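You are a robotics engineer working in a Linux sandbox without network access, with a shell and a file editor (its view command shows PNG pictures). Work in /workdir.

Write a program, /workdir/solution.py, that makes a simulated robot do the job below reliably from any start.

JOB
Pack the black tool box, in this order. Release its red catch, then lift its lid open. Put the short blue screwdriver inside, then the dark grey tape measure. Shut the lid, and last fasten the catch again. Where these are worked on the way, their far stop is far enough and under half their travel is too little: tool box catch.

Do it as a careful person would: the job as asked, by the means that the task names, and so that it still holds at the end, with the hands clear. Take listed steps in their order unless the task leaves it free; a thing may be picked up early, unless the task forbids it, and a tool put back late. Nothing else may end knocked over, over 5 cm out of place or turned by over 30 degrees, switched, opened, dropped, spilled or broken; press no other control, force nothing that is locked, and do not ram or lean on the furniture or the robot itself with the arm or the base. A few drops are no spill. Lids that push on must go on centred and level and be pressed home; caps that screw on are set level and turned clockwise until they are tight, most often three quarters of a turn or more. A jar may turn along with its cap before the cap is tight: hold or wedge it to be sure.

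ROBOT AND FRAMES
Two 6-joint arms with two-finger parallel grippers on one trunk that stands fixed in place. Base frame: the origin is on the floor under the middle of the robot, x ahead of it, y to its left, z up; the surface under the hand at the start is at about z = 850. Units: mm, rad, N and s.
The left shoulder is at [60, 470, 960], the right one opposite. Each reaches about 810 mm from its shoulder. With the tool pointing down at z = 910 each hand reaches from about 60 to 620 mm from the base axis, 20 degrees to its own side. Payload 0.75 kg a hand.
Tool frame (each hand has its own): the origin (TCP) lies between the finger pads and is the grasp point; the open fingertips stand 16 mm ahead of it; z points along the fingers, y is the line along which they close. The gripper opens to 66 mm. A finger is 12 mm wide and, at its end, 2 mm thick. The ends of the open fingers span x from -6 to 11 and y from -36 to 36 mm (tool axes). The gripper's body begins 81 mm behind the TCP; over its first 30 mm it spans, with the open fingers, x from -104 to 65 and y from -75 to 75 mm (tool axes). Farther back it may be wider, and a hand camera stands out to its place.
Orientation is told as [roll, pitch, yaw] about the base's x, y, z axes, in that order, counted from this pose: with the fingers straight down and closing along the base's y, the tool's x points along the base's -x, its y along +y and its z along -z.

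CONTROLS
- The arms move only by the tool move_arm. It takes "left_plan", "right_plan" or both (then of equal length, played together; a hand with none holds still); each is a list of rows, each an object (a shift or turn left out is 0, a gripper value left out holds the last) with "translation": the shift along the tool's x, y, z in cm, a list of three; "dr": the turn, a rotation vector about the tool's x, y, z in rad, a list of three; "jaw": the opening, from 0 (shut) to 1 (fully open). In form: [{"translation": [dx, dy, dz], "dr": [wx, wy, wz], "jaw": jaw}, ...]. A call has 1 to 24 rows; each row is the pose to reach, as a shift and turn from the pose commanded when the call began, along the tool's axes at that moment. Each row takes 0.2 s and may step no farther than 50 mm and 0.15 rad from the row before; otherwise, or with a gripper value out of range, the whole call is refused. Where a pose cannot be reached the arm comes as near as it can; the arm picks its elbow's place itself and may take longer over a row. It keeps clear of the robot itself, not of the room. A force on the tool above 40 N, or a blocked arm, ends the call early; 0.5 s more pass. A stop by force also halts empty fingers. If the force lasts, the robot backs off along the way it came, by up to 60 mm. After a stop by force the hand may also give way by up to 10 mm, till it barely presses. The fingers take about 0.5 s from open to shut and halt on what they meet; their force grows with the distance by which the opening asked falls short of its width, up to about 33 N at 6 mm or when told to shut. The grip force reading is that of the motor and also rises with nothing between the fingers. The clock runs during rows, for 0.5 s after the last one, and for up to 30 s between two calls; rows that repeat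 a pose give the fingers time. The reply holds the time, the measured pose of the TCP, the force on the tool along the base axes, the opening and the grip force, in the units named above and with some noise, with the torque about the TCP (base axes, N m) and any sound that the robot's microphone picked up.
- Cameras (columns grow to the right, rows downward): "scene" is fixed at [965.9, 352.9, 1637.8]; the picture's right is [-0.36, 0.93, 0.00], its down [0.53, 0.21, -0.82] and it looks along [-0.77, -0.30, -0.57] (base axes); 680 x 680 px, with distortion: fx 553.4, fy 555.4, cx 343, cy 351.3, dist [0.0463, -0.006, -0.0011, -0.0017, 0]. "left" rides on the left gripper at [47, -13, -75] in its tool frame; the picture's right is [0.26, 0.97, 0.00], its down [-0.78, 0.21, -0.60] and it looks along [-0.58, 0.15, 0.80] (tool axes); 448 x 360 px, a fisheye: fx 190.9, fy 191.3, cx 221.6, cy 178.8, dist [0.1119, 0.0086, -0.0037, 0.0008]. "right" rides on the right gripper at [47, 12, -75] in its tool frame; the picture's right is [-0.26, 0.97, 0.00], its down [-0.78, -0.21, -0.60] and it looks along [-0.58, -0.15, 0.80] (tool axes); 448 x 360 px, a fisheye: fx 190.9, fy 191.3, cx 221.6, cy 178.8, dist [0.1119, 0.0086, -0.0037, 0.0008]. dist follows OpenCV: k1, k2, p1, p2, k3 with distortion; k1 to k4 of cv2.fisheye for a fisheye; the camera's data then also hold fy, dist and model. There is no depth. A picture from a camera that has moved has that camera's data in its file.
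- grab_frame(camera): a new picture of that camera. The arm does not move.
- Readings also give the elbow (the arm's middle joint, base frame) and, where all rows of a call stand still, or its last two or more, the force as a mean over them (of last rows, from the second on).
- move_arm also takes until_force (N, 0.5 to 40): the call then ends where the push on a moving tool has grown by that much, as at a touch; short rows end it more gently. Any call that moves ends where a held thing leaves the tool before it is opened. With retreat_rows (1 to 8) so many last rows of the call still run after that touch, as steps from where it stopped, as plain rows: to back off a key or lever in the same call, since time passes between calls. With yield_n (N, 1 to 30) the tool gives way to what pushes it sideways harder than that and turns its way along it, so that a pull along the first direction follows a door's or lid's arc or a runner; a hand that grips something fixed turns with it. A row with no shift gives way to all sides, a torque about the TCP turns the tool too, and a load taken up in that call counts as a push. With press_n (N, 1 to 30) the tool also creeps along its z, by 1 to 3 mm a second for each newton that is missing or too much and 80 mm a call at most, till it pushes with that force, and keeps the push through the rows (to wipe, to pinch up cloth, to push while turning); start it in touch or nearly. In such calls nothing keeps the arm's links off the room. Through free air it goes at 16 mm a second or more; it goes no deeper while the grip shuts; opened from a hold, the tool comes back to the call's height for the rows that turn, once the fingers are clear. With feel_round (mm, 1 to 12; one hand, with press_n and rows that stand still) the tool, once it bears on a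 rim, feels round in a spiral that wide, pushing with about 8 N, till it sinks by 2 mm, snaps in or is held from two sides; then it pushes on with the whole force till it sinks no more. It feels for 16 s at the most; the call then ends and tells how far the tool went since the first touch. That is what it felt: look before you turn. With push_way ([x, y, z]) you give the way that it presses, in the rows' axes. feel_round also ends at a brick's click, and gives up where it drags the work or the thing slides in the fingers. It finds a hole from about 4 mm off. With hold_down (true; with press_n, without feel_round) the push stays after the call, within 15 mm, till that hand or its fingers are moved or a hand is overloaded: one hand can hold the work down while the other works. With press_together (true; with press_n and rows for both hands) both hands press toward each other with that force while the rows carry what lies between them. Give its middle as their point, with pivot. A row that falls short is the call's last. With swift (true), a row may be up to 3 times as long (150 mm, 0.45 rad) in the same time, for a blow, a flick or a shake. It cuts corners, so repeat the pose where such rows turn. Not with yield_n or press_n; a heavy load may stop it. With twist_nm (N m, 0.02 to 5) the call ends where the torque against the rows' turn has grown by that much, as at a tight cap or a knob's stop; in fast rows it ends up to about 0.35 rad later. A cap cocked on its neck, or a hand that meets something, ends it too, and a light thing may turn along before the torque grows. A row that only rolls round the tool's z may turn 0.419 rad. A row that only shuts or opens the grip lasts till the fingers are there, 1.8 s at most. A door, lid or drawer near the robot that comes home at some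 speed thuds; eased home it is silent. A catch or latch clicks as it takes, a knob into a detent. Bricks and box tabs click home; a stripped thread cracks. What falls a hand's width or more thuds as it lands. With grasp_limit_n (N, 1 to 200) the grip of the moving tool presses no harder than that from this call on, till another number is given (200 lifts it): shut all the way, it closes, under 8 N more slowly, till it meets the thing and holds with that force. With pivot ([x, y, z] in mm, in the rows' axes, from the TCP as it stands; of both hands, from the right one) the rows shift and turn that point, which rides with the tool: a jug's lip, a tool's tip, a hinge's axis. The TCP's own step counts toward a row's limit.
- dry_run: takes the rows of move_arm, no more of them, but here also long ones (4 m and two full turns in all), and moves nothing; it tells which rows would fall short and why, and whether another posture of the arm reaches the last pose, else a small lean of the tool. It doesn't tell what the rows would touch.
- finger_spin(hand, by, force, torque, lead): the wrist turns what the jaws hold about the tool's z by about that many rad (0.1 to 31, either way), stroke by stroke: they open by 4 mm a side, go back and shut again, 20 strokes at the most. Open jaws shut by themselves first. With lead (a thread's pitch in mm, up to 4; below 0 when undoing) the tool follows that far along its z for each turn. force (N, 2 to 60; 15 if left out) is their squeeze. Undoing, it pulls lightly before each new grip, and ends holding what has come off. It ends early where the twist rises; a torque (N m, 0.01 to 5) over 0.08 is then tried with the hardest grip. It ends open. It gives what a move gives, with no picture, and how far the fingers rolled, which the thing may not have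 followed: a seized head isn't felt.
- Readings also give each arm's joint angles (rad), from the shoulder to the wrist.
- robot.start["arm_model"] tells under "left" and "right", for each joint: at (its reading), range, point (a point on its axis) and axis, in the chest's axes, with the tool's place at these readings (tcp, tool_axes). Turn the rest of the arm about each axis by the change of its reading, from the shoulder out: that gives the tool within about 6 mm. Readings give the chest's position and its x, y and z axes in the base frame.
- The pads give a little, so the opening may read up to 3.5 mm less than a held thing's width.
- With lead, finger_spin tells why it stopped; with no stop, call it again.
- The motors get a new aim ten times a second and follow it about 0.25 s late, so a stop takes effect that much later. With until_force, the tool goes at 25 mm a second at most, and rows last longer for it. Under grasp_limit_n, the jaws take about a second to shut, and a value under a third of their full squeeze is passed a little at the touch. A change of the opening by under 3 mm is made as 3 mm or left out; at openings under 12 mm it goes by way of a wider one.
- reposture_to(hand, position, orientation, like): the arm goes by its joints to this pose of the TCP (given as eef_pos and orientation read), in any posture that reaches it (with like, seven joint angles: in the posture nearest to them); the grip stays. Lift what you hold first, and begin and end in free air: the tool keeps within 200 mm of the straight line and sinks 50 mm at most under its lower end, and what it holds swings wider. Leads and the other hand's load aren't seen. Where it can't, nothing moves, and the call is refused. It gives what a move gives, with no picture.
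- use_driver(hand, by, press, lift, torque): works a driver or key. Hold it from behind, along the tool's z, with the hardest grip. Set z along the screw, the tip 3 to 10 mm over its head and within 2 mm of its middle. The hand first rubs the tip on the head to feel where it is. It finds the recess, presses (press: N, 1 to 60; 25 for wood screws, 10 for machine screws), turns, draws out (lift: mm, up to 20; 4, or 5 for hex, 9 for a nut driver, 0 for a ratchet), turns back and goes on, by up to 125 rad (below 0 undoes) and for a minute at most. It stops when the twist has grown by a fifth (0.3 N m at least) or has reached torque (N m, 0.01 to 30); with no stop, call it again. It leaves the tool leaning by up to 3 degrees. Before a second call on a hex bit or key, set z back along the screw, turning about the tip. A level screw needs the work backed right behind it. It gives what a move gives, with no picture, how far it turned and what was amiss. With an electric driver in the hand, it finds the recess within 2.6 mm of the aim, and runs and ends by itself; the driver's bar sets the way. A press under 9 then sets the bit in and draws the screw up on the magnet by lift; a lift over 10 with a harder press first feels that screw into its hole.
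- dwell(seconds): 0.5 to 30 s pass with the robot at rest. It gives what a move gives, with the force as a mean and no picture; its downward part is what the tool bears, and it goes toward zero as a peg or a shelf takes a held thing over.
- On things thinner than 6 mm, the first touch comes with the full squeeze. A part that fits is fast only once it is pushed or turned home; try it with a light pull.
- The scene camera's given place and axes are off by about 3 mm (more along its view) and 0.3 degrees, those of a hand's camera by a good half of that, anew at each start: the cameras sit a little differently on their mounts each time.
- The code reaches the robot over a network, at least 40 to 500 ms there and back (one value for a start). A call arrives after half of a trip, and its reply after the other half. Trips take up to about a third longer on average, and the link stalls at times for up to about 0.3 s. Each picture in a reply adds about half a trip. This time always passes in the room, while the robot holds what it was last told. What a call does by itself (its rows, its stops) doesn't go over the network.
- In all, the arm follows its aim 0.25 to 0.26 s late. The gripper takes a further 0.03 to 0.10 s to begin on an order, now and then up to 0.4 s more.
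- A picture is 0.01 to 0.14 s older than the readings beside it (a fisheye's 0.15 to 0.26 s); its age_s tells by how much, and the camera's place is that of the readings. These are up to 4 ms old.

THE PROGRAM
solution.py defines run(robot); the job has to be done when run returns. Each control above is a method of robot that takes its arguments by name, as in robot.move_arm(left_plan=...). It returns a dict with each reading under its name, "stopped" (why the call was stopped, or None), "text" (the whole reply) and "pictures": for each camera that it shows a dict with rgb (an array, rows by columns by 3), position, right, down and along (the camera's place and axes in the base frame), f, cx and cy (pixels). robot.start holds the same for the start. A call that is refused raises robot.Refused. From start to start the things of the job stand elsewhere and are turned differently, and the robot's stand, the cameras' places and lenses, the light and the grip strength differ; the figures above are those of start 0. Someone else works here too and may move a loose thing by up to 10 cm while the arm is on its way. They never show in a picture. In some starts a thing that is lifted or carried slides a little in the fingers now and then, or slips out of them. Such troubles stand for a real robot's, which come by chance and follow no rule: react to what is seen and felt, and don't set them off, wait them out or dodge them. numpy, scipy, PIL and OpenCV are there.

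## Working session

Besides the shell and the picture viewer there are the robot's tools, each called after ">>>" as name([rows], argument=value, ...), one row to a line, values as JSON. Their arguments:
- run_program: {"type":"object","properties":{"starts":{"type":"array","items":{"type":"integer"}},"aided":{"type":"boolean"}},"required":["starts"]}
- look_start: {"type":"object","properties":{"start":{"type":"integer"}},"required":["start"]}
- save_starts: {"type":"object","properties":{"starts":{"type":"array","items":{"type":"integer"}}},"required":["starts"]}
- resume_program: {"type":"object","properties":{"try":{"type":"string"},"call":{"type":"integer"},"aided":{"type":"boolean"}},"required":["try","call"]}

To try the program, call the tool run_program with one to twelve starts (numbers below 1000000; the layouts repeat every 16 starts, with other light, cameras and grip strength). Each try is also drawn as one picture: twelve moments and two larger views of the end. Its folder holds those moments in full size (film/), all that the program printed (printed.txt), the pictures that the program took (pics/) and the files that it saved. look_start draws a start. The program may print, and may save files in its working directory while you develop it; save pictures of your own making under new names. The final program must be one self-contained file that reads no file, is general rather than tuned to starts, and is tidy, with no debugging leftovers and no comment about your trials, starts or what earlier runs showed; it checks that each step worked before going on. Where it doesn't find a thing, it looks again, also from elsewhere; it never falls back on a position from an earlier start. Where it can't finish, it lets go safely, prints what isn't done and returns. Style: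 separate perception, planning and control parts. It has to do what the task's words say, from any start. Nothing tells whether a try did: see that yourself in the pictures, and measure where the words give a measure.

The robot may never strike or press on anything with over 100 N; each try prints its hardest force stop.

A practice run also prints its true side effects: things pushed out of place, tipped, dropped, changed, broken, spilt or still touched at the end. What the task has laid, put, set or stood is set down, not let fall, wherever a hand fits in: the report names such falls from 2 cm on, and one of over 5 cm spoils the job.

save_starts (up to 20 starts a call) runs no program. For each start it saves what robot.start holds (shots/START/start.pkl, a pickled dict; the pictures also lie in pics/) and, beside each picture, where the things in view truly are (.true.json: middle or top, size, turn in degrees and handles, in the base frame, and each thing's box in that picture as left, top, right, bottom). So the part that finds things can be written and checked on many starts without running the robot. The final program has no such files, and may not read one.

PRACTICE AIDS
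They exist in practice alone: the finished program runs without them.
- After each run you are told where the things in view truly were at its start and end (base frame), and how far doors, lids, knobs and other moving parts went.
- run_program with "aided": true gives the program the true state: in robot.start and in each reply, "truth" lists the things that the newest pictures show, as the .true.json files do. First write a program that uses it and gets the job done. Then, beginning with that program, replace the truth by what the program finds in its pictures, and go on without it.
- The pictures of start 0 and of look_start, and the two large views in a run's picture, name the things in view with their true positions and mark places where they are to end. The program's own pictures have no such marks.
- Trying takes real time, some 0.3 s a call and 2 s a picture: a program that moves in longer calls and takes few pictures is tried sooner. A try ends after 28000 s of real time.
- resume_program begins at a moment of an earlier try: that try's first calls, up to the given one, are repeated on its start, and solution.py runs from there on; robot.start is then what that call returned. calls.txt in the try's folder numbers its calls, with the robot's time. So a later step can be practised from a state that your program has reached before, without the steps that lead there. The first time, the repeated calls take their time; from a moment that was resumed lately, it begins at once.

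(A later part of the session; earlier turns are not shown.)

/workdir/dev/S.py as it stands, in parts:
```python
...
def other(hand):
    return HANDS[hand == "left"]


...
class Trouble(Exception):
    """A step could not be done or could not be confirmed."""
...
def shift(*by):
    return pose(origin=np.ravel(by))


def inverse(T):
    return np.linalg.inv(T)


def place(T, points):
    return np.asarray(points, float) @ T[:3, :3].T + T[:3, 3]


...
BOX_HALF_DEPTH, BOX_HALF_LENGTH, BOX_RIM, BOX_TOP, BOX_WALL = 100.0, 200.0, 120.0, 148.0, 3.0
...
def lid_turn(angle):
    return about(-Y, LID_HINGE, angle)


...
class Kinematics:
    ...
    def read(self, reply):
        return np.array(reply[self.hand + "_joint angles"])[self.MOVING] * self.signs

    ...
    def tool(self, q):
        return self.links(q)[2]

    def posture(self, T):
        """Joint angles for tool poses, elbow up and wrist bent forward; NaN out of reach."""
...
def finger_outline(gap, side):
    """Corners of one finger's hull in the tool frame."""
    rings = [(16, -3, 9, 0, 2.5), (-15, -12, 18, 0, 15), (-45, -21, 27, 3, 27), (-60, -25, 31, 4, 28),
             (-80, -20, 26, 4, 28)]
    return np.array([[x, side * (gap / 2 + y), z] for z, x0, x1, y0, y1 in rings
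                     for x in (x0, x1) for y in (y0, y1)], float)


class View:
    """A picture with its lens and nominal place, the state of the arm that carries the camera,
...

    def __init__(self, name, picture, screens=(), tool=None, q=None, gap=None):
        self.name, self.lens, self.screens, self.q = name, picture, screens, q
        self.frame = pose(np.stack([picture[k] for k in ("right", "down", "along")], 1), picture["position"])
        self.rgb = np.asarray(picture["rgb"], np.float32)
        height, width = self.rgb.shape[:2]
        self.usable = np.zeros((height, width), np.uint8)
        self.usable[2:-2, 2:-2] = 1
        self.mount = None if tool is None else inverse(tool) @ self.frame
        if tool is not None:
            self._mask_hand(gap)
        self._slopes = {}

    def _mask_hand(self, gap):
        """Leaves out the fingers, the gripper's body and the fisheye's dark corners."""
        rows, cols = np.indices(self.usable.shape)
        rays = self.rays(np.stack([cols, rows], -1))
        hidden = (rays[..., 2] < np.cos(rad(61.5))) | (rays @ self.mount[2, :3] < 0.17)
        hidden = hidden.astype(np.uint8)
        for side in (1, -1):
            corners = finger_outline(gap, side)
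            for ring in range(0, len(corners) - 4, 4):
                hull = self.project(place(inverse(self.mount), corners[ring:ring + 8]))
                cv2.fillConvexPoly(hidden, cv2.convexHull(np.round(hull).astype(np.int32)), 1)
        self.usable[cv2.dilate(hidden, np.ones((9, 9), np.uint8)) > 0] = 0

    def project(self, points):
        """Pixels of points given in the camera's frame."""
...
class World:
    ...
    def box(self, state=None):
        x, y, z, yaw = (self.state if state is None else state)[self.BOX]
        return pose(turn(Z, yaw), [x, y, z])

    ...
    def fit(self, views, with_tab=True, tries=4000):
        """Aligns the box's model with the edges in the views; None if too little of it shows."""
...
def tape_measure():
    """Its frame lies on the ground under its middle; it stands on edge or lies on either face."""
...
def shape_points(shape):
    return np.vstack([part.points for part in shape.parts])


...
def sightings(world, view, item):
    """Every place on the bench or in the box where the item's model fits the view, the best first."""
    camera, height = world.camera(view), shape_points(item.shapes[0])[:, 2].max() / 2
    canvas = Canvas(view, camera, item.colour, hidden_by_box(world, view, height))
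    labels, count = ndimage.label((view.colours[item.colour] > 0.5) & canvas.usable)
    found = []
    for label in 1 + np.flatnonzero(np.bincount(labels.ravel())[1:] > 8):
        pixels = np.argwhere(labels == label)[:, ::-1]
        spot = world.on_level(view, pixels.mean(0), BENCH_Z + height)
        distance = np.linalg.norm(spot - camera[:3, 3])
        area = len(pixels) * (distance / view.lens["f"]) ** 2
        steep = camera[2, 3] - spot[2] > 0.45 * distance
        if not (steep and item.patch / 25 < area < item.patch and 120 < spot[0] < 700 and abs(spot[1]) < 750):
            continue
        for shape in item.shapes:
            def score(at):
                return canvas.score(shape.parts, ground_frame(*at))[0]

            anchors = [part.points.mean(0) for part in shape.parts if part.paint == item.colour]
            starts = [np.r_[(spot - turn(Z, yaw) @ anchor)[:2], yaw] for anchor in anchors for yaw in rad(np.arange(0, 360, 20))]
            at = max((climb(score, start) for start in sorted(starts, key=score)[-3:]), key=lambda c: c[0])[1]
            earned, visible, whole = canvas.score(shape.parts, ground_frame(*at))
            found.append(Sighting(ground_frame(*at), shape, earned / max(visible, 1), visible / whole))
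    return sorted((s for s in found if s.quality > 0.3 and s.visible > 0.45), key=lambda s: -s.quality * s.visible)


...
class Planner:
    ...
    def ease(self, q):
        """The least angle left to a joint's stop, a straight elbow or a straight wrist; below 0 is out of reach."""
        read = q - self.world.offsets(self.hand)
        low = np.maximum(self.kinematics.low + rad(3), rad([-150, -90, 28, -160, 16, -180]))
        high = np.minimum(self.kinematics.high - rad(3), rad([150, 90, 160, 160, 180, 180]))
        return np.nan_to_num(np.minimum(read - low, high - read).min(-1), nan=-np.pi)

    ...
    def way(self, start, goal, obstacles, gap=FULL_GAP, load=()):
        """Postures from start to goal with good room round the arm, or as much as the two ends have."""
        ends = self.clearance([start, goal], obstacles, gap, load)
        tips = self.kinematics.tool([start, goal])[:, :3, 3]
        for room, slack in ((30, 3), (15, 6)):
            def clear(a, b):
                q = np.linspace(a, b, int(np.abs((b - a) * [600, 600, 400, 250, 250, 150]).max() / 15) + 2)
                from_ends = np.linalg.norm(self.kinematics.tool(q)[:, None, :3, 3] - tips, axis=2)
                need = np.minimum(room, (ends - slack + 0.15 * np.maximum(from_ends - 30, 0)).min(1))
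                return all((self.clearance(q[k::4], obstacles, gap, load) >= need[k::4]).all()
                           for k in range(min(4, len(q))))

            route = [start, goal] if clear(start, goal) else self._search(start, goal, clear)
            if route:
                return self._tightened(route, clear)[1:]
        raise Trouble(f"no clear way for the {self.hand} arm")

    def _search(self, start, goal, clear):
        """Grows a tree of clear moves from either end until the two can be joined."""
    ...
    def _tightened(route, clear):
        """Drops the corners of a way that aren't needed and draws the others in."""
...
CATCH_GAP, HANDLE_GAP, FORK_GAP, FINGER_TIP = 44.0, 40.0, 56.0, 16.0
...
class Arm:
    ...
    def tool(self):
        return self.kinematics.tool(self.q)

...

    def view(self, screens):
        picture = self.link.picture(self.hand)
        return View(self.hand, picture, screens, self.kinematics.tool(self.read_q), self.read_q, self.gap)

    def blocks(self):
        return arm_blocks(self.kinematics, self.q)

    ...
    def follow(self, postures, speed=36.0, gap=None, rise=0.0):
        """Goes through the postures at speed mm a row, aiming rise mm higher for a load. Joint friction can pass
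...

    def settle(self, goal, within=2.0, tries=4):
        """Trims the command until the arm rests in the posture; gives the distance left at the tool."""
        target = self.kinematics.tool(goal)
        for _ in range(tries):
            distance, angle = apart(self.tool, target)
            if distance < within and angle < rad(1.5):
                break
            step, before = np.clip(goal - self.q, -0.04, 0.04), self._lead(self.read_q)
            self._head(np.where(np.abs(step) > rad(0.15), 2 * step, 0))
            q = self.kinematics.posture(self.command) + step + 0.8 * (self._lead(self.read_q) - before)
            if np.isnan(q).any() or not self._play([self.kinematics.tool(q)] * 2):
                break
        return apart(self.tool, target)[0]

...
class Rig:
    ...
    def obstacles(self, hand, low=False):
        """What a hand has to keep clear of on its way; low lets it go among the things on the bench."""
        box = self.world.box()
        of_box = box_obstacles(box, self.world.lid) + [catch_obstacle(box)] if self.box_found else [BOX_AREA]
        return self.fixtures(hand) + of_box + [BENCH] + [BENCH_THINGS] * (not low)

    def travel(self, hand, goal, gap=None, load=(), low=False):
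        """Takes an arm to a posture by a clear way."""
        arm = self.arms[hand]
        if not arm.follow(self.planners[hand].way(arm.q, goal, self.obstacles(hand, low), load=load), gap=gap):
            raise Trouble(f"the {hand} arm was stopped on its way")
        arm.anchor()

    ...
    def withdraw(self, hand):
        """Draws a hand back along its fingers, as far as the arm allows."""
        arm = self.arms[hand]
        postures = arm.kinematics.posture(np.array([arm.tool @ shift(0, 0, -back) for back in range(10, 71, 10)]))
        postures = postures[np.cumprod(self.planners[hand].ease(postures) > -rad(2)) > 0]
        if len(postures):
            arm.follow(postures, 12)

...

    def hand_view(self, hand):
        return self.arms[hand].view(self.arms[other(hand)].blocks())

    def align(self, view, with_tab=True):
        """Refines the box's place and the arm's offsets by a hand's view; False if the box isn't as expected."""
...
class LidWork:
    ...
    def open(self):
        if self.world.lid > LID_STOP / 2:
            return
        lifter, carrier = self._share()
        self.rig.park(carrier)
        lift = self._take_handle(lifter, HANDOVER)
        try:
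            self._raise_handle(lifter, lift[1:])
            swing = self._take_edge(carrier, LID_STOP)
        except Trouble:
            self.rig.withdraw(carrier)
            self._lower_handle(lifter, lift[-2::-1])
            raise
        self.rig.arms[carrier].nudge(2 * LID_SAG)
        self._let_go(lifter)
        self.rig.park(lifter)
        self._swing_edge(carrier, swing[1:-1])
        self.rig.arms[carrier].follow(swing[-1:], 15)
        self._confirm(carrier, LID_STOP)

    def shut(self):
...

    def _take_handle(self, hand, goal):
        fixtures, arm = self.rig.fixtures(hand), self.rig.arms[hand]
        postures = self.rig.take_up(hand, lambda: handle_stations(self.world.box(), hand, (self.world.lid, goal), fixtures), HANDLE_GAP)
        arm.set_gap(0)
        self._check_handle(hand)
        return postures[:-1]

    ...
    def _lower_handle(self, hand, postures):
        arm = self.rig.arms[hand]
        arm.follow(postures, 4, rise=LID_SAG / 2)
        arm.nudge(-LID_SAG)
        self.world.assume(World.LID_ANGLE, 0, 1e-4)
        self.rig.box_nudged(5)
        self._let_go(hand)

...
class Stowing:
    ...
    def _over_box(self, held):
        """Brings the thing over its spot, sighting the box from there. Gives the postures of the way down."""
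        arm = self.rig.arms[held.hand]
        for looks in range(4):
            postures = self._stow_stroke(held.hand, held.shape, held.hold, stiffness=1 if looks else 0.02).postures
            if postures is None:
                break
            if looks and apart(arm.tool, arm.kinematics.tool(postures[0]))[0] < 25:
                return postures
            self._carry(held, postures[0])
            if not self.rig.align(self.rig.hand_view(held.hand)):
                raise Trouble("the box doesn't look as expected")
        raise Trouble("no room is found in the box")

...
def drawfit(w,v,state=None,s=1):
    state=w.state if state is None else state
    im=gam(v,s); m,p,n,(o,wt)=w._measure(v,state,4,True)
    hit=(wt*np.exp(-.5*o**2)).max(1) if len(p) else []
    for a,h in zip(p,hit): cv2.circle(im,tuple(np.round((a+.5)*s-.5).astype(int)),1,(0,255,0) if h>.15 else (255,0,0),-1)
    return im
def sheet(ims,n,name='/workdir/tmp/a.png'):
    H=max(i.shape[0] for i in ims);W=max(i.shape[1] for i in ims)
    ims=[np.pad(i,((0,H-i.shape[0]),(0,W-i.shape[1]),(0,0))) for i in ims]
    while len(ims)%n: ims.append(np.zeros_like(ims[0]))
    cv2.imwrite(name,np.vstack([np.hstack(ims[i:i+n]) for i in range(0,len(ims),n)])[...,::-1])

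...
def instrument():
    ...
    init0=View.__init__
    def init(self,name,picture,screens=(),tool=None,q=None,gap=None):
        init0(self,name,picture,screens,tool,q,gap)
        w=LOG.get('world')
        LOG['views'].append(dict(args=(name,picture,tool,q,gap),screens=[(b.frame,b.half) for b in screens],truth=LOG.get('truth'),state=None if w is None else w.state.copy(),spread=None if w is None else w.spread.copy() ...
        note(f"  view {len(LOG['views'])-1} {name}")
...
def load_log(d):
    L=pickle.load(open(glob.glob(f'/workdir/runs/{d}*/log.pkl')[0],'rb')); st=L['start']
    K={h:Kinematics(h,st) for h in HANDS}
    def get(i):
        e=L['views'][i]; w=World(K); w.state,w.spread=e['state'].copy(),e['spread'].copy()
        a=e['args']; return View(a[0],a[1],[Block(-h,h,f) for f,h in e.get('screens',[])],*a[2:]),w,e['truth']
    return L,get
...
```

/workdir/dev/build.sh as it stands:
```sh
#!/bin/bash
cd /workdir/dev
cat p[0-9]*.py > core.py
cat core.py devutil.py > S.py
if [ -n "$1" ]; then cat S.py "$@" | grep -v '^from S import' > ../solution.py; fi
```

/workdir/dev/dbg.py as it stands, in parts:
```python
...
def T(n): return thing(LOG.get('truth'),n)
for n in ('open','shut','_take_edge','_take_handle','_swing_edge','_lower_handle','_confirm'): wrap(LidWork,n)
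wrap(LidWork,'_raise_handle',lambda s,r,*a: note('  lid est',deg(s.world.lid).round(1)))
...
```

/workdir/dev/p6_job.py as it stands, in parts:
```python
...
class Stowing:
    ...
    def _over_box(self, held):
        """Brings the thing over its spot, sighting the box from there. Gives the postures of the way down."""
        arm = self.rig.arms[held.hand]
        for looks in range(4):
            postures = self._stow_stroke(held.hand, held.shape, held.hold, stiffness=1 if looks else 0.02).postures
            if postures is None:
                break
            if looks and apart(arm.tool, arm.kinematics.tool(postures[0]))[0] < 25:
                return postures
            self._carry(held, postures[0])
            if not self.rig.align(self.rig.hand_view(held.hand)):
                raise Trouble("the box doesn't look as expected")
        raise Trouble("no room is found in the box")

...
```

View /workdir/tmp/a.png

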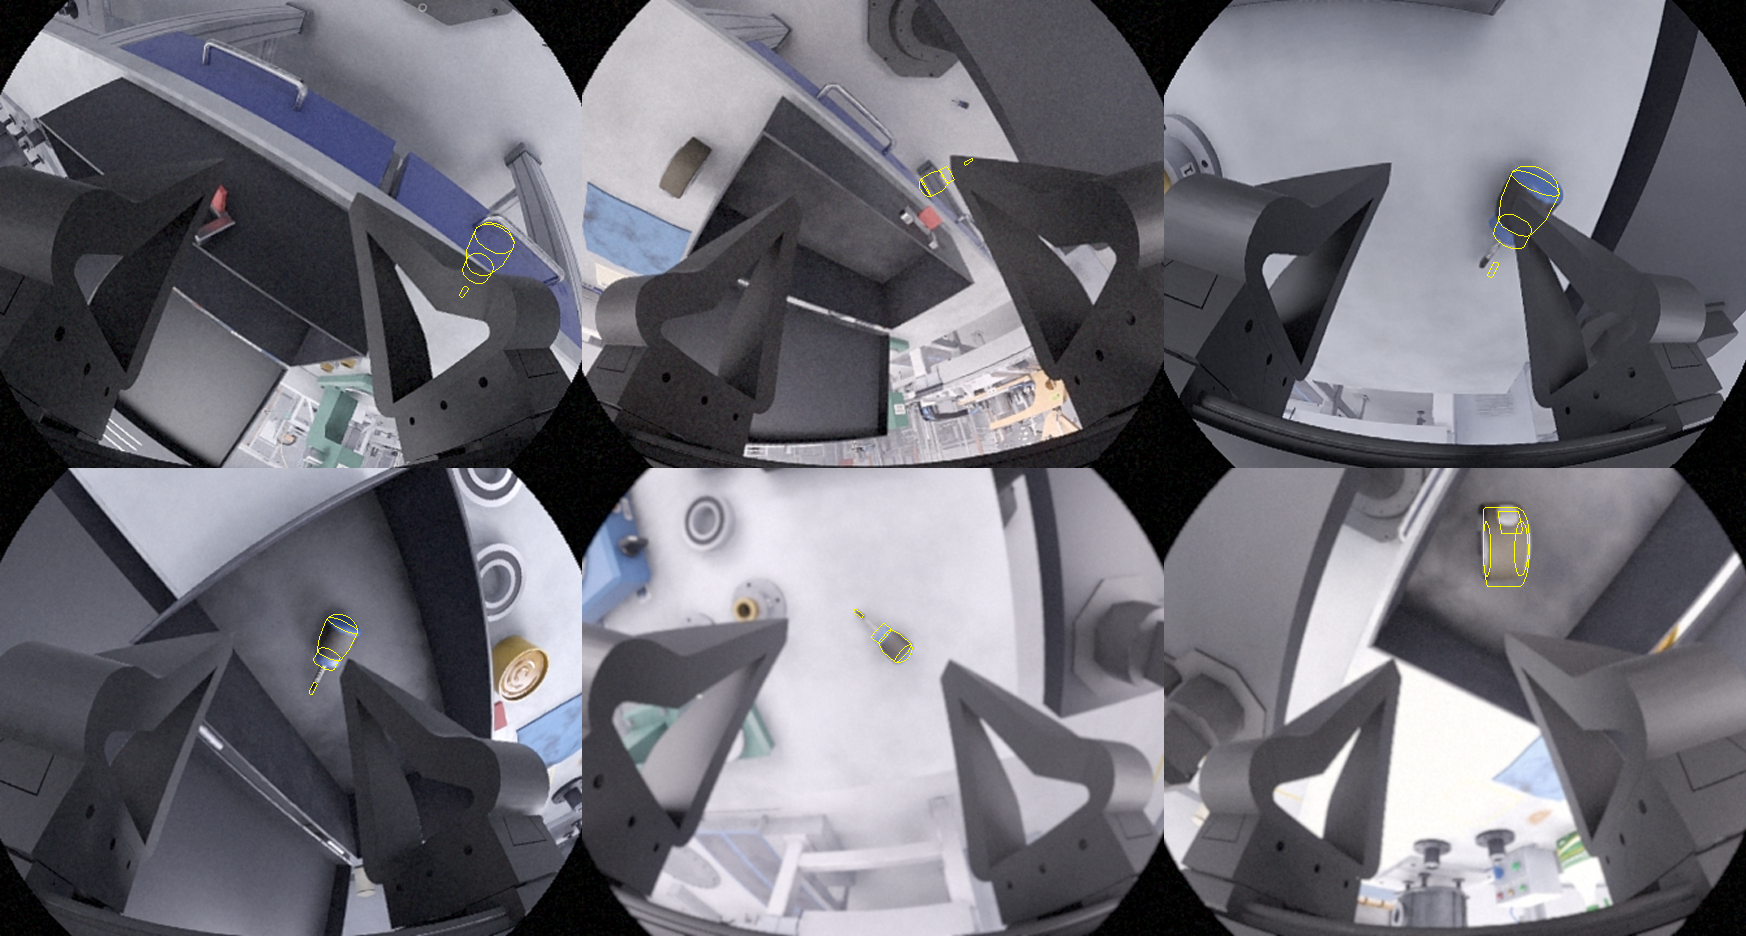

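```bash
cd /workdir/dev && python - <<'E'
import re
def sub(f,a,b,n=1):
    s=open(f).read(); assert s.count(a)>=1,(f,a); assert n==0 or s.count(a)==n,(f,a,s.count(a)); open(f,'w').write(s.replace(a,b))
# mask held thing
sub('p2a_camera.py','tool=None, q=None, gap=None):','tool=None, q=None, gap=None, load=()):')
sub('p2a_camera.py','self._mask_hand(gap)','self._mask_hand(gap, load)')
sub('p2a_camera.py','''    def _mask_hand(self, gap):
        """Leaves out the fingers, the gripper's body and the fisheye's dark corners."""''','''    def _mask_hand(self, gap, load):
        """Leaves out the fingers and what they hold, the gripper's body and the fisheye's dark corners."""''')
sub('p2a_camera.py','''        for side in (1, -1):
            corners = finger_outline(gap, side)
            for ring in range(0, len(corners) - 4, 4):
                hull = self.project(place(inverse(self.mount), corners[ring:ring + 8]))
                cv2.fillConvexPoly(hidden, cv2.convexHull(np.round(hull).astype(np.int32)), 1)
''','''        fingers = [finger_outline(gap, side)[k:k + 8] for side in (1, -1) for k in range(0, 16, 4)]
        for corners in fingers + [load] * (len(load) > 0):
            hull = self.project(place(inverse(self.mount), corners))
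            cv2.fillConvexPoly(hidden, cv2.convexHull(np.round(hull).astype(np.int32)), 1)
''')
sub('p4_control.py','''    def view(self, screens):
        picture = self.link.picture(self.hand)
        return View(self.hand, picture, screens, self.kinematics.tool(self.read_q), self.read_q, self.gap)
''','''    def view(self, screens, load=()):
        picture = self.link.picture(self.hand)
        return View(self.hand, picture, screens, self.kinematics.tool(self.read_q), self.read_q, self.gap, load)
''')
sub('p5_rig.py','''    def hand_view(self, hand):
        return self.arms[hand].view(self.arms[other(hand)].blocks())
''','''    def hand_view(self, hand, load=()):
        return self.arms[hand].view(self.arms[other(hand)].blocks(), load)
''')
sub('p6_job.py','self.rig.align(self.rig.hand_view(held.hand))','self.rig.align(self.rig.hand_view(held.hand, place(inverse(held.hold), shape_points(held.shape))))')
sub('devutil.py','''tool=None,q=None,gap=None):
        init0(self,name,picture,screens,tool,q,gap)''','''tool=None,q=None,gap=None,load=()):
        init0(self,name,picture,screens,tool,q,gap,load)''')
sub('devutil.py','args=(name,picture,tool,q,gap)','args=(name,picture,tool,q,gap,load)')
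# sightings
sub('p2c_things.py','''    return sorted((s for s in found if s.quality > 0.3 and s.visible > 0.45), key=lambda s: -s.quality * s.visible)''',
'''    found = [s for s in found if s.quality * s.visible > 0.3 and s.visible > 0.45]
    return sorted(found, key=lambda s: -s.quality * s.visible)''')
# level ways
sub('p3a_planning.py','''            route = [start, goal] if clear(start, goal) else self._search(start, goal, clear)
            if route:
                return self._tightened(route, clear)[1:]
        raise Trouble(f"no clear way for the {self.hand} arm")
''','''            if clear(start, goal):
                return [goal]
            for via in self._steps_up(start, goal):
                if clear(start, via) and clear(via, goal):
                    return [via, goal]
            route = self._search(start, goal, clear)
            if route:
                return self._tightened(route, clear)[1:]
        raise Trouble(f"no clear way for the {self.hand} arm")

    def _steps_up(self, start, goal):
        """Postures between two others, each raised to the level of the higher one; those nearest to it first."""
        low, high = sorted((start, goal), key=lambda q: self.kinematics.tool(q)[2, 3])
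        tools = self.kinematics.tool(np.linspace(high, low, 7))
        tools[:, 2, 3] = tools[0, 2, 3]
        postures = self.kinematics.posture(tools[1:])
        return postures[self.ease(postures) > 0]
''')
sub('p5_rig.py','''        if not arm.follow(self.planners[hand].way(arm.q, goal, self.obstacles(hand, low), load=load), gap=gap):
''','''        way = self.planners[hand].way(arm.q, goal, self.obstacles(hand, low), load=load)
        if not arm.follow(way, 15 if len(load) else 36, gap):
''')
sub('p5_rig.py','"""Takes an arm to a posture by a clear way."""','"""Takes an arm to a posture by a clear way, gently if it carries something."""')
# step
sub('p4_control.py','''    def settle(self, goal,''','''    def step(self, by):
        """Shifts the tool a little from where it is, through free air."""
        goal = self.kinematics.posture(shift(by) @ self.tool)
        if not np.isnan(goal).any():
            self.follow([goal], 5)
            self.settle(goal, within=3)

    def settle(self, goal,''')
sub('p6_job.py','''        self.rig.arms[carrier].follow(swing[-1:], 15)
        self._lower_handle(lifter, lower[1:])
''','''        self._slip_out(carrier)
        self._lower_handle(lifter, lower[1:])
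''')
sub('p6_job.py','''    def _take_handle(self, hand, goal):''','''    def _slip_out(self, hand):
        """Takes the finger from under the lid; it sinks clear first, or it would drag the box along."""
        under = -(self.world.box() @ lid_turn(self.world.lid))[:3, 2]
        self.rig.arms[hand].step(under * (FORK_GAP - BOX_TOP + BOX_RIM) / 2)
        self.rig.withdraw(hand)

    def _take_handle(self, hand, goal):''')
sub('dbg.py',"'_lower_handle','_confirm'","'_lower_handle','_confirm','_slip_out'")
E
./build.sh dbg.py && python - <<'E'
from S import *
for d,i in (('011_start38',21),('011_start56',21)):
    L,get=load_log(d); v,w,t=get(i)
    sh=tape_measure().shapes[0]
    ims=[]
    for g in (sh.grips[0],):
        a=L['views'][i]['args']
        v2=View(a[0],a[1],v.screens,*a[2:],place(inverse(g.hold),shape_points(sh)))
        print(d,[ (round(f.share,2),round(f.score,1)) for f in (w.fit([v]),w.fit([v2]))])
    ims=[drawfit(w,v,w.fit([v]).state,1.5),drawfit(w,v2,w.fit([v2]).state,1.5)]
    ims[1][cv2.resize(v2.usable,None,fx=1.5,fy=1.5,interpolation=0)==0]//=2
    if d[-1]=='8': all_=ims
    else: all_+=ims
sheet(all_,2)
E
```

```text
011_start38 [(np.float64(0.5), np.float64(15.5)), (np.float64(0.75), np.float64(13.8))]
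011_start56 [(np.float64(0.67), np.float64(24.9)), (np.float64(0.75), np.float64(21.3))]
```

View /workdir/tmp/a.png

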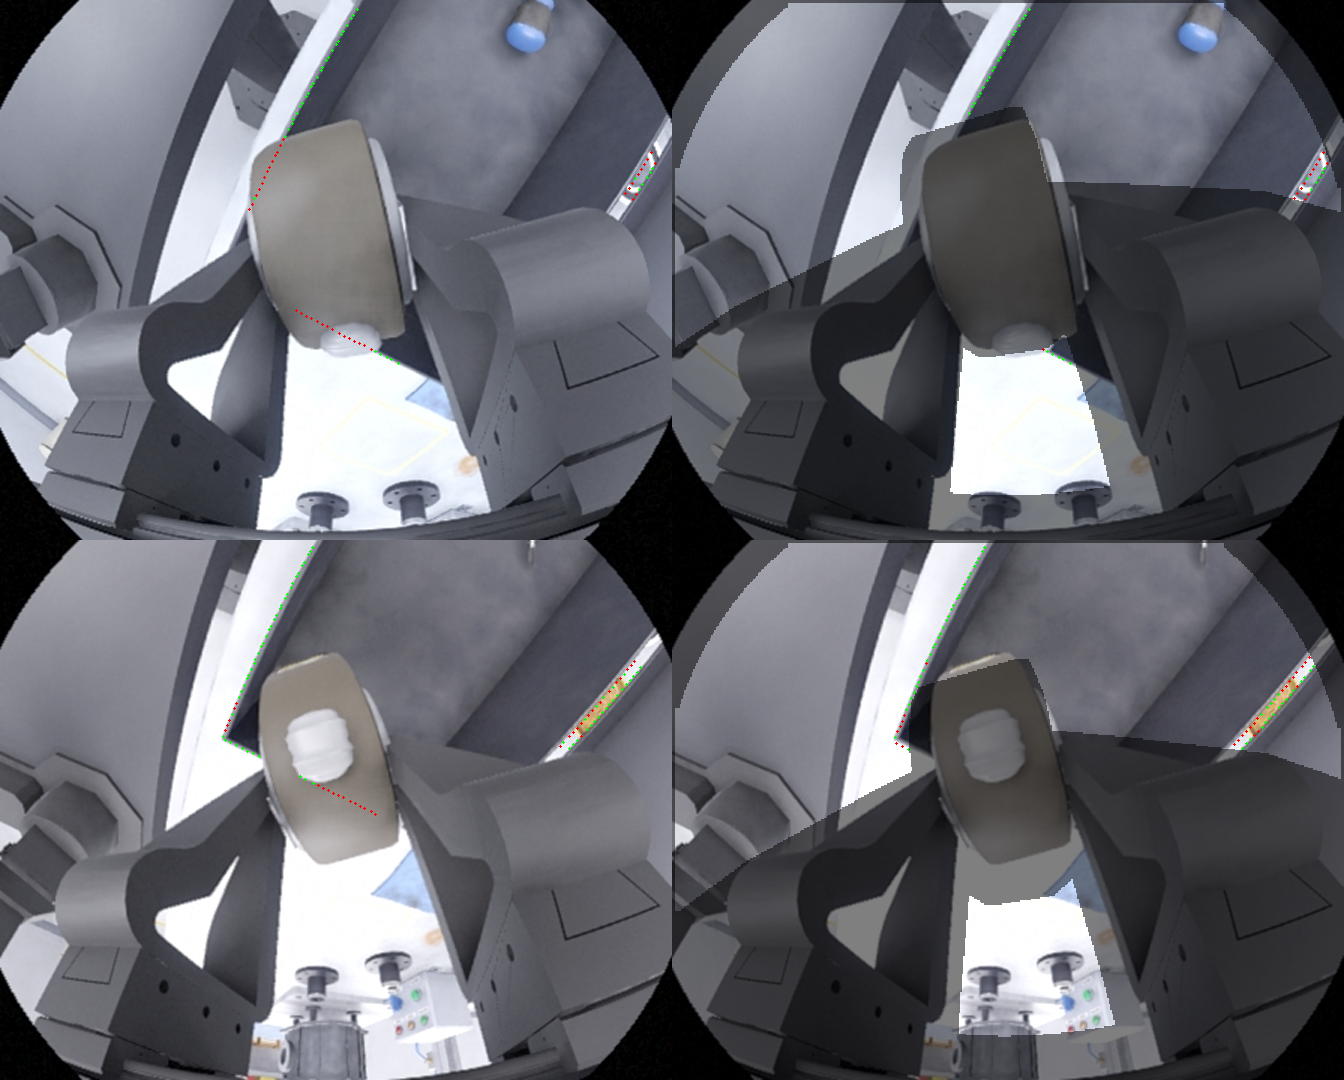

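```bash
cd /workdir/dev && python - <<'E'
def sub(f,a,b,n=1):
    s=open(f).read(); assert s.count(a)>=1,(f,a); assert n==0 or s.count(a)==n,(f,a,s.count(a)); open(f,'w').write(s.replace(a,b))
sub('p6_job.py','''            if not self.rig.align(self.rig.hand_view(held.hand, place(inverse(held.hold), shape_points(held.shape)))):
                raise Trouble("the box doesn't look as expected")
''','''            self.rig.align(self.rig.hand_view(held.hand, place(inverse(held.hold), shape_points(held.shape))))
''')
sub('p6_job.py','''        """Brings the thing over its spot, sighting the box from there. Gives the postures of the way down."""''','''        """Brings the thing over its spot, sighting what shows of the box from there. Gives the way down."""''')
E
cat > ed.py <<'E'
def sub(f,a,b,n=1):
    s=open(f).read(); assert s.count(a)>=1,(f,a); assert n==0 or s.count(a)==n,(f,a,s.count(a)); open(f,'w').write(s.replace(a,b))
E
./build.sh dbg.py
```

```text
(no output)
```

>>> run_program(starts=[34,38,43,56,57,58], aided=true)

```text
start 34: the program ran to its end; ended at 288 s after 116 calls; force stops 0; side effects: none; picture: runs/012_start34/film.png
truly, at the start (base frame, mm): tool box catch middle [314.0, -25.0, 961.0], turned to 0.0 degrees (shut 0.0, open 70.0); tool box lid middle [422.0, -52.0, 996.0], turned to -0.0 degrees (shut 0.0, open 105.0); stubby screwdriver middle [461.0, 382.0, 866.0], turned -55.0 degrees; tool box middle [426.0, -53.0, 912.0], turned -9.0 degrees; tape measure middle [328.0, -389.0, 883.0], turned 99.0 degrees
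truly, at the end (base frame, mm): tool box catch middle [315.0, -26.0, 961.0], turned to 0.0 degrees (shut 0.0, open 70.0); tool box lid middle [423.0, -53.0, 996.0], turned to -0.0 degrees (shut 0.0, open 105.0); tool box middle [427.0, -53.0, 912.0], turned -9.0 degrees
truly, parts that move: tool box catch turns from 0 (shut) to 70 (open) degrees: 0 at the start, 0 to 70 on the way, 0 at the end; tool box lid turns from 0 (shut) to 105 (open) degrees: -0 at the start, -0 to 105 on the way, -0 at the end; right bench drawer slides from 0 (shut) to 380 (open) mm: 0 at the start, 0 to 0 on the way, 0 at the end; bronze bush of cover one slides from 0 (shut) to 14 (open) mm: 0 at the start, 0 to 0 on the way, 0 at the end; bronze bush of cover two slides from 0 (shut) to 14 (open) mm: 0 at the start, 0 to 0 on the way, 0 at the end; left bench drawer slides from 0 (shut) to 380 (open) mm: 0 at the start, 0 to 0 on the way, 0 at the end; press ram slides from 0 (shut) to 42 (open) mm: -0 at the start, -0 to -0 on the way, -0 at the end; heater switch turns from 0 (shut) to 90 (open) degrees: 0 at the start, 0 to 0 on the way, 0 at the end
The tool box is packed and fastened.

start 38: the program ran to its end; ended at 286 s after 125 calls; force stops 0; side effects: none; picture: runs/012_start38/film.png
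truly, at the start (base frame, mm): tool box catch middle [309.0, -25.0, 961.0], turned to 0.0 degrees (shut 0.0, open 70.0); tool box lid middle [420.0, -34.0, 996.0], turned to -0.0 degrees (shut 0.0, open 105.0); stubby screwdriver middle [428.0, 357.0, 866.0], turned 111.0 degrees; tool box middle [424.0, -34.0, 912.0], turned 0.0 degrees; tape measure middle [458.0, -289.0, 883.0], turned -124.0 degrees
truly, at the end (base frame, mm): tool box catch middle [315.0, -28.0, 961.0], turned to 0.0 degrees (shut 0.0, open 70.0); tool box lid middle [425.0, -36.0, 996.0], turned to -0.0 degrees (shut 0.0, open 105.0); tool box middle [430.0, -36.0, 912.0], turned 1.0 degrees
truly, parts that move: tool box catch turns from 0 (shut) to 70 (open) degrees: 0 at the start, 0 to 70 on the way, 0 at the end; tool box lid turns from 0 (shut) to 105 (open) degrees: -0 at the start, -0 to 105 on the way, -0 at the end; bronze bush of cover one slides from 0 (shut) to 14 (open) mm: 0 at the start, 0 to 0 on the way, 0 at the end; bronze bush of cover two slides from 0 (shut) to 14 (open) mm: 0 at the start, 0 to 0 on the way, 0 at the end; heater switch turns from 0 (shut) to 90 (open) degrees: 0 at the start, 0 to 0 on the way, 0 at the end; right bench drawer slides from 0 (shut) to 380 (open) mm: 0 at the start, 0 to 0 on the way, 0 at the end; left bench drawer slides from 0 (shut) to 380 (open) mm: 0 at the start, 0 to 0 on the way, 0 at the end; parts scale tare button slides from 0 (shut) to 2 (open) mm: -0 at the start, -0 to -0 on the way, -0 at the end
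The tool box is packed and fastened.

start 43: the program ran to its end; ended at 253 s after 127 calls; force stops 0; side effects: stubby screwdriver was dropped, not set down; stubby screwdriver was let fall 13 cm into its place; picture: runs/012_start43/film.png
truly, at the start (base frame, mm): tool box catch middle [373.0, -41.0, 961.0], turned to 0.0 degrees (shut 0.0, open 70.0); tool box lid middle [484.0, -50.0, 996.0], turned to -0.0 degrees (shut 0.0, open 105.0); stubby screwdriver middle [459.0, 262.0, 866.0], turned -23.0 degrees; tool box middle [488.0, -50.0, 912.0], turned 0.0 degrees; tape measure middle [536.0, -304.0, 883.0], turned -4.0 degrees
truly, at the end (base frame, mm): tool box catch middle [371.0, -43.0, 961.0], turned to 0.0 degrees (shut 0.0, open 70.0); tool box lid middle [482.0, -53.0, 996.0], turned to -0.0 degrees (shut 0.0, open 105.0); tool box middle [486.0, -53.0, 912.0], turned 0.0 degrees
truly, parts that move: tool box catch turns from 0 (shut) to 70 (open) degrees: 0 at the start, 0 to 70 on the way, 0 at the end; tool box lid turns from 0 (shut) to 105 (open) degrees: -0 at the start, -0 to 105 on the way, -0 at the end; right bench drawer slides from 0 (shut) to 380 (open) mm: 0 at the start, 0 to 0 on the way, 0 at the end; bronze bush of cover one slides from 0 (shut) to 14 (open) mm: 0 at the start, 0 to 0 on the way, 0 at the end; left bench drawer slides from 0 (shut) to 380 (open) mm: 0 at the start, 0 to 0 on the way, 0 at the end; bronze bush of cover two slides from 0 (shut) to 14 (open) mm: 0 at the start, 0 to 0 on the way, 0 at the end; parts scale tare button slides from 0 (shut) to 2 (open) mm: -0 at the start, -0 to -0 on the way, -0 at the end; heater switch turns from 0 (shut) to 90 (open) degrees: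 0 at the start, 0 to 0 on the way, 0 at the end
The tool box is packed and fastened.

start 56: the program ran to its end; ended at 264 s after 121 calls; force stops 0; side effects: none; picture: runs/012_start56/film.png
truly, at the start (base frame, mm): tool box catch middle [272.0, 30.0, 961.0], turned to 0.0 degrees (shut 0.0, open 70.0); tool box lid middle [382.0, 14.0, 996.0], turned to -0.0 degrees (shut 0.0, open 105.0); stubby screwdriver middle [394.0, 333.0, 866.0], turned -31.0 degrees; tool box middle [386.0, 14.0, 912.0], turned -4.0 degrees; tape measure middle [280.0, -238.0, 883.0], turned 179.0 degrees; bronze bush of cover one middle [570.0, 363.0, 884.0], slid to 0.0 (shut 0.0, open 14.0); bearing cover middle [570.0, 363.0, 865.0], turned -90.0 degrees; press ram middle [720.0, 500.0, 1074.0], slid to -0.0 (shut 0.0, open 42.0); press lever middle [741.0, 441.0, 1227.0], turned to -0.0 degrees (shut 0.0, open 95.0)
truly, at the end (base frame, mm): tool box catch middle [270.0, 27.0, 961.0], turned to 0.0 degrees (shut 0.0, open 70.0); tool box lid middle [380.0, 12.0, 996.0], turned to -0.0 degrees (shut 0.0, open 105.0); tool box middle [384.0, 12.0, 912.0], turned -3.0 degrees; bronze bush of cover one middle [570.0, 363.0, 884.0], slid to 0.0 (shut 0.0, open 14.0); bearing cover middle [570.0, 363.0, 865.0], turned -90.0 degrees
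truly, parts that move: tool box catch turns from 0 (shut) to 70 (open) degrees: 0 at the start, 0 to 70 on the way, 0 at the end; tool box lid turns from 0 (shut) to 105 (open) degrees: -0 at the start, -0 to 105 on the way, -0 at the end; bronze bush of cover one slides from 0 (shut) to 14 (open) mm: 0 at the start, 0 to 0 on the way, 0 at the end; press ram slides from 0 (shut) to 42 (open) mm: -0 at the start, -0 to -0 on the way, -0 at the end; press lever turns from 0 (shut) to 95 (open) degrees: -0 at the start, -0 to -0 on the way, -0 at the end; bronze bush of cover two slides from 0 (shut) to 14 (open) mm: 0 at the start, 0 to 0 on the way, 0 at the end; heater switch turns from 0 (shut) to 90 (open) degrees: 0 at the start, 0 to 0 on the way, 0 at the end; left bench drawer slides from 0 (shut) to 380 (open) mm: 0 at the start, 0 to 0 on the way, 0 at the end
The tool box is packed and fastened.

start 57: the program ran to its end; ended at 237 s after 110 calls; force stops 0; side effects: none; picture: runs/012_start57/film.png
truly, at the start (base frame, mm): tool box catch middle [317.0, 31.0, 961.0], turned to 0.0 degrees (shut 0.0, open 70.0); tool box lid middle [427.0, 13.0, 996.0], turned to -0.0 degrees (shut 0.0, open 105.0); stubby screwdriver middle [454.0, 289.0, 866.0], turned 57.0 degrees; tool box middle [431.0, 13.0, 912.0], turned -5.0 degrees; tape measure middle [435.0, -296.0, 883.0], turned 152.0 degrees
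truly, at the end (base frame, mm): tool box catch middle [321.0, 26.0, 961.0], turned to 0.0 degrees (shut 0.0, open 70.0); tool box lid middle [431.0, 10.0, 996.0], turned to -0.0 degrees (shut 0.0, open 105.0); tool box middle [435.0, 9.0, 912.0], turned -4.0 degrees
truly, parts that move: tool box catch turns from 0 (shut) to 70 (open) degrees: 0 at the start, 0 to 70 on the way, 0 at the end; tool box lid turns from 0 (shut) to 105 (open) degrees: -0 at the start, -0 to 105 on the way, -0 at the end; bronze bush of cover one slides from 0 (shut) to 14 (open) mm: 0 at the start, 0 to 0 on the way, 0 at the end; bronze bush of cover two slides from 0 (shut) to 14 (open) mm: 0 at the start, 0 to 0 on the way, 0 at the end; press lever turns from 0 (shut) to 95 (open) degrees: -0 at the start, -0 to -0 on the way, -0 at the end; left bench drawer slides from 0 (shut) to 380 (open) mm: 0 at the start, 0 to 0 on the way, 0 at the end; press ram slides from 0 (shut) to 42 (open) mm: -0 at the start, -0 to -0 on the way, -0 at the end; right bench drawer slides from 0 (shut) to 380 (open) mm: 0 at the start, 0 to 0 on the way, 0 at the end
The tool box is packed and fastened.

start 58: the program ran to its end; ended at 270 s after 119 calls; force stops 0; side effects: none; picture: runs/012_start58/film.png
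truly, at the start (base frame, mm): tool box catch middle [200.0, 59.0, 961.0], turned to 0.0 degrees (shut 0.0, open 70.0); tool box lid middle [311.0, 50.0, 996.0], turned to -0.0 degrees (shut 0.0, open 105.0); stubby screwdriver middle [326.0, 305.0, 866.0], turned -32.0 degrees; tool box middle [315.0, 50.0, 912.0], turned 0.0 degrees; tape measure middle [396.0, -291.0, 883.0], turned 147.0 degrees; ball bearing middle [511.0, 120.0, 859.0], turned -90.0 degrees; grease tin middle [521.0, 0.0, 869.0], turned -90.0 degrees; ball bearing middle [541.0, 230.0, 859.0], turned -90.0 degrees
truly, at the end (base frame, mm): tool box catch middle [202.0, 56.0, 961.0], turned to 0.0 degrees (shut 0.0, open 70.0); tool box lid middle [312.0, 48.0, 996.0], turned to -0.0 degrees (shut 0.0, open 105.0); tool box middle [316.0, 48.0, 912.0], turned 0.0 degrees; bronze bush of cover one middle [511.0, 370.0, 884.0], slid to 0.0 (shut 0.0, open 14.0); bearing cover middle [511.0, 370.0, 865.0], turned -90.0 degrees; bronze bush of cover two middle [631.0, 380.0, 884.0], slid to 0.0 (shut 0.0, open 14.0)
truly, parts that move: tool box catch turns from 0 (shut) to 70 (open) degrees: 0 at the start, 0 to 70 on the way, 0 at the end; tool box lid turns from 0 (shut) to 105 (open) degrees: -0 at the start, -0 to 105 on the way, -0 at the end; bronze bush of cover one slides from 0 (shut) to 14 (open) mm: 0 at the start, 0 to 0 on the way, 0 at the end; press ram slides from 0 (shut) to 42 (open) mm: -0 at the start, -0 to -0 on the way, -0 at the end; press lever turns from 0 (shut) to 95 (open) degrees: -0 at the start, -0 to -0 on the way, -0 at the end; bronze bush of cover two slides from 0 (shut) to 14 (open) mm: 0 at the start, 0 to 0 on the way, 0 at the end; left bench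 drawer slides from 0 (shut) to 380 (open) mm: 0 at the start, 0 to 0 on the way, 0 at the end; right bench drawer slides from 0 (shut) to 380 (open) mm: 0 at the start, 0 to 0 on the way, 0 at the end
The tool box is packed and fastened.
```

```bash
cd /workdir/dev && python tl.py '012_start*'; sed -n '/stow screwdriver/,/stow tape/p' ../runs/012_start43/notes.txt | cut -c1-230
```

```text
== 012_start34
    _lower_handle right c97 r rows15  ['heard: thud lid -0.0
== 012_start38
    _pick tape measure  right c73 r rows7  STOP lid 105.0
    _push c120 l rows2 BOX 1,-4,0.8 lid -0.0
== 012_start43
    _put c57 l rows12  STOP ['heard: thud lid 105.0
    _put c73 r rows21  STOP ['heard: thud lid 105.0
    _lower_handle right c105 r rows16  ['heard: thud lid -0.0
== 012_start56
    _lower_handle left c97 l rows16  ['heard: thud lid -0.0
== 012_start57
    _lower_handle left c93 l rows17  ['heard: thud lid -0.0
== 012_start58
    _take_handle left 25 view 10   FIT [0.68, 35.46, 0.67] [-0.0, 70.0] err [-6.7, 0.4, 0.2]
    _lower_handle left c100 l rows15  ['heard: thud lid -0.0
> stow screwdriver
> _find screwdriver
  c46 move_arm l rows21 t102 pos[444.0, 339.0, 1116.0] F[16.0, -6.0, 7.0] gap65.9 g0.1 stop=None   70.0 105.0
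  view 12 left
  SEE scre [435.0, 272.0, 866.0] -23.0 0 [([426.0, 266.0], -24, 33, 0.65, 1.0), ([426.0, 267.0], -24, 33, 0.64, 1.0)]
> _choose_grip screwdriver 
  grip ('left', [[0.34, 0.0, -0.94], [-1.5, 0.0, 20.63]])
> _pick screwdriver  left 
  c48 move_arm l rows15 t106 pos[395.0, 282.0, 984.0] F[13.0, -7.0, 2.0] gap55.1 g0.1 stop=None   70.0 105.0
  view 13 left
  SEE scre [435.0, 272.0, 866.0] -23.0 0 [([425.0, 269.0], -25, 33, 0.63, 1.0), ([438.0, 264.0], 160, 33, 0.47, 1.0)]
  c50 move_arm l rows4 t108 pos[412.0, 276.0, 927.0] F[1.0, -2.0, 7.0] gap55.1 g0.0 stop=None   70.0 105.0
  view 14 left
  SEE scre [435.0, 272.0, 866.0] -23.0 0 [([425.0, 270.0], -22, 33, 0.62, 1.0), ([439.0, 264.0], 160, 33, 0.54, 1.0)]
  c52 move_arm l rows8 t111 pos[426.0, 269.0, 872.0] F[-6.0, 3.0, 4.0] gap55.1 g0.2 stop=None   70.0 105.0
  c53 move_arm l rows2 t112 pos[430.0, 268.0, 873.0] F[-13.0, 5.0, 2.0] gap55.1 g0.0 stop=None   70.0 105.0
  c54 move_arm l rows4 t114 pos[431.0, 267.0, 874.0] F[-6.0, 2.0, 3.0] gap34.0 g27.0 stop=None   70.0 105.0
  c55 move_arm l rows7 t116 pos[429.0, 269.0, 937.0] F[0.0, -1.0, -11.0] gap34.0 g27.1 stop=None   70.0 105.0
> _put 
  c56 move_arm l rows13 t119 pos[448.0, 176.0, 1035.0] F[-13.0, 10.0, -7.0] gap34.0 g26.7 stop=None   70.0 105.0
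  c57 move_arm l rows12 t122 pos[440.0, 94.0, 1033.0] F[1.0, -1.0, 1.0] gap0.0 g19.7 stop=stopped in row 8 (left hand): the held thing left the tool; the commanded pose is now the measured one  ['heard: thud'] 70.0 105.0
> _release  
  c58 move_arm l rows4 t124 pos[440.0, 95.0, 1033.0] F[0.0, 0.0, 0.0] gap47.0 g0.2 stop=None   70.0 105.0
  view 15 left
> _find screwdriver left 
  SEE scre [484.0, 118.0, 871.0] -176.0 135 [([465.0, 111.0], 2, 33, 0.57, 1.0), ([465.0, 112.0], 6, 33, 0.57, 1.0)]
> _choose_grip screwdriver 
  c60 move_arm l rows15 t128 pos[309.0, 474.0, 1187.0] F[11.0, -1.0, 8.0] gap47.0 g0.0 stop=None   70.0 105.0
  grip None
> open
> stow tape measure
```

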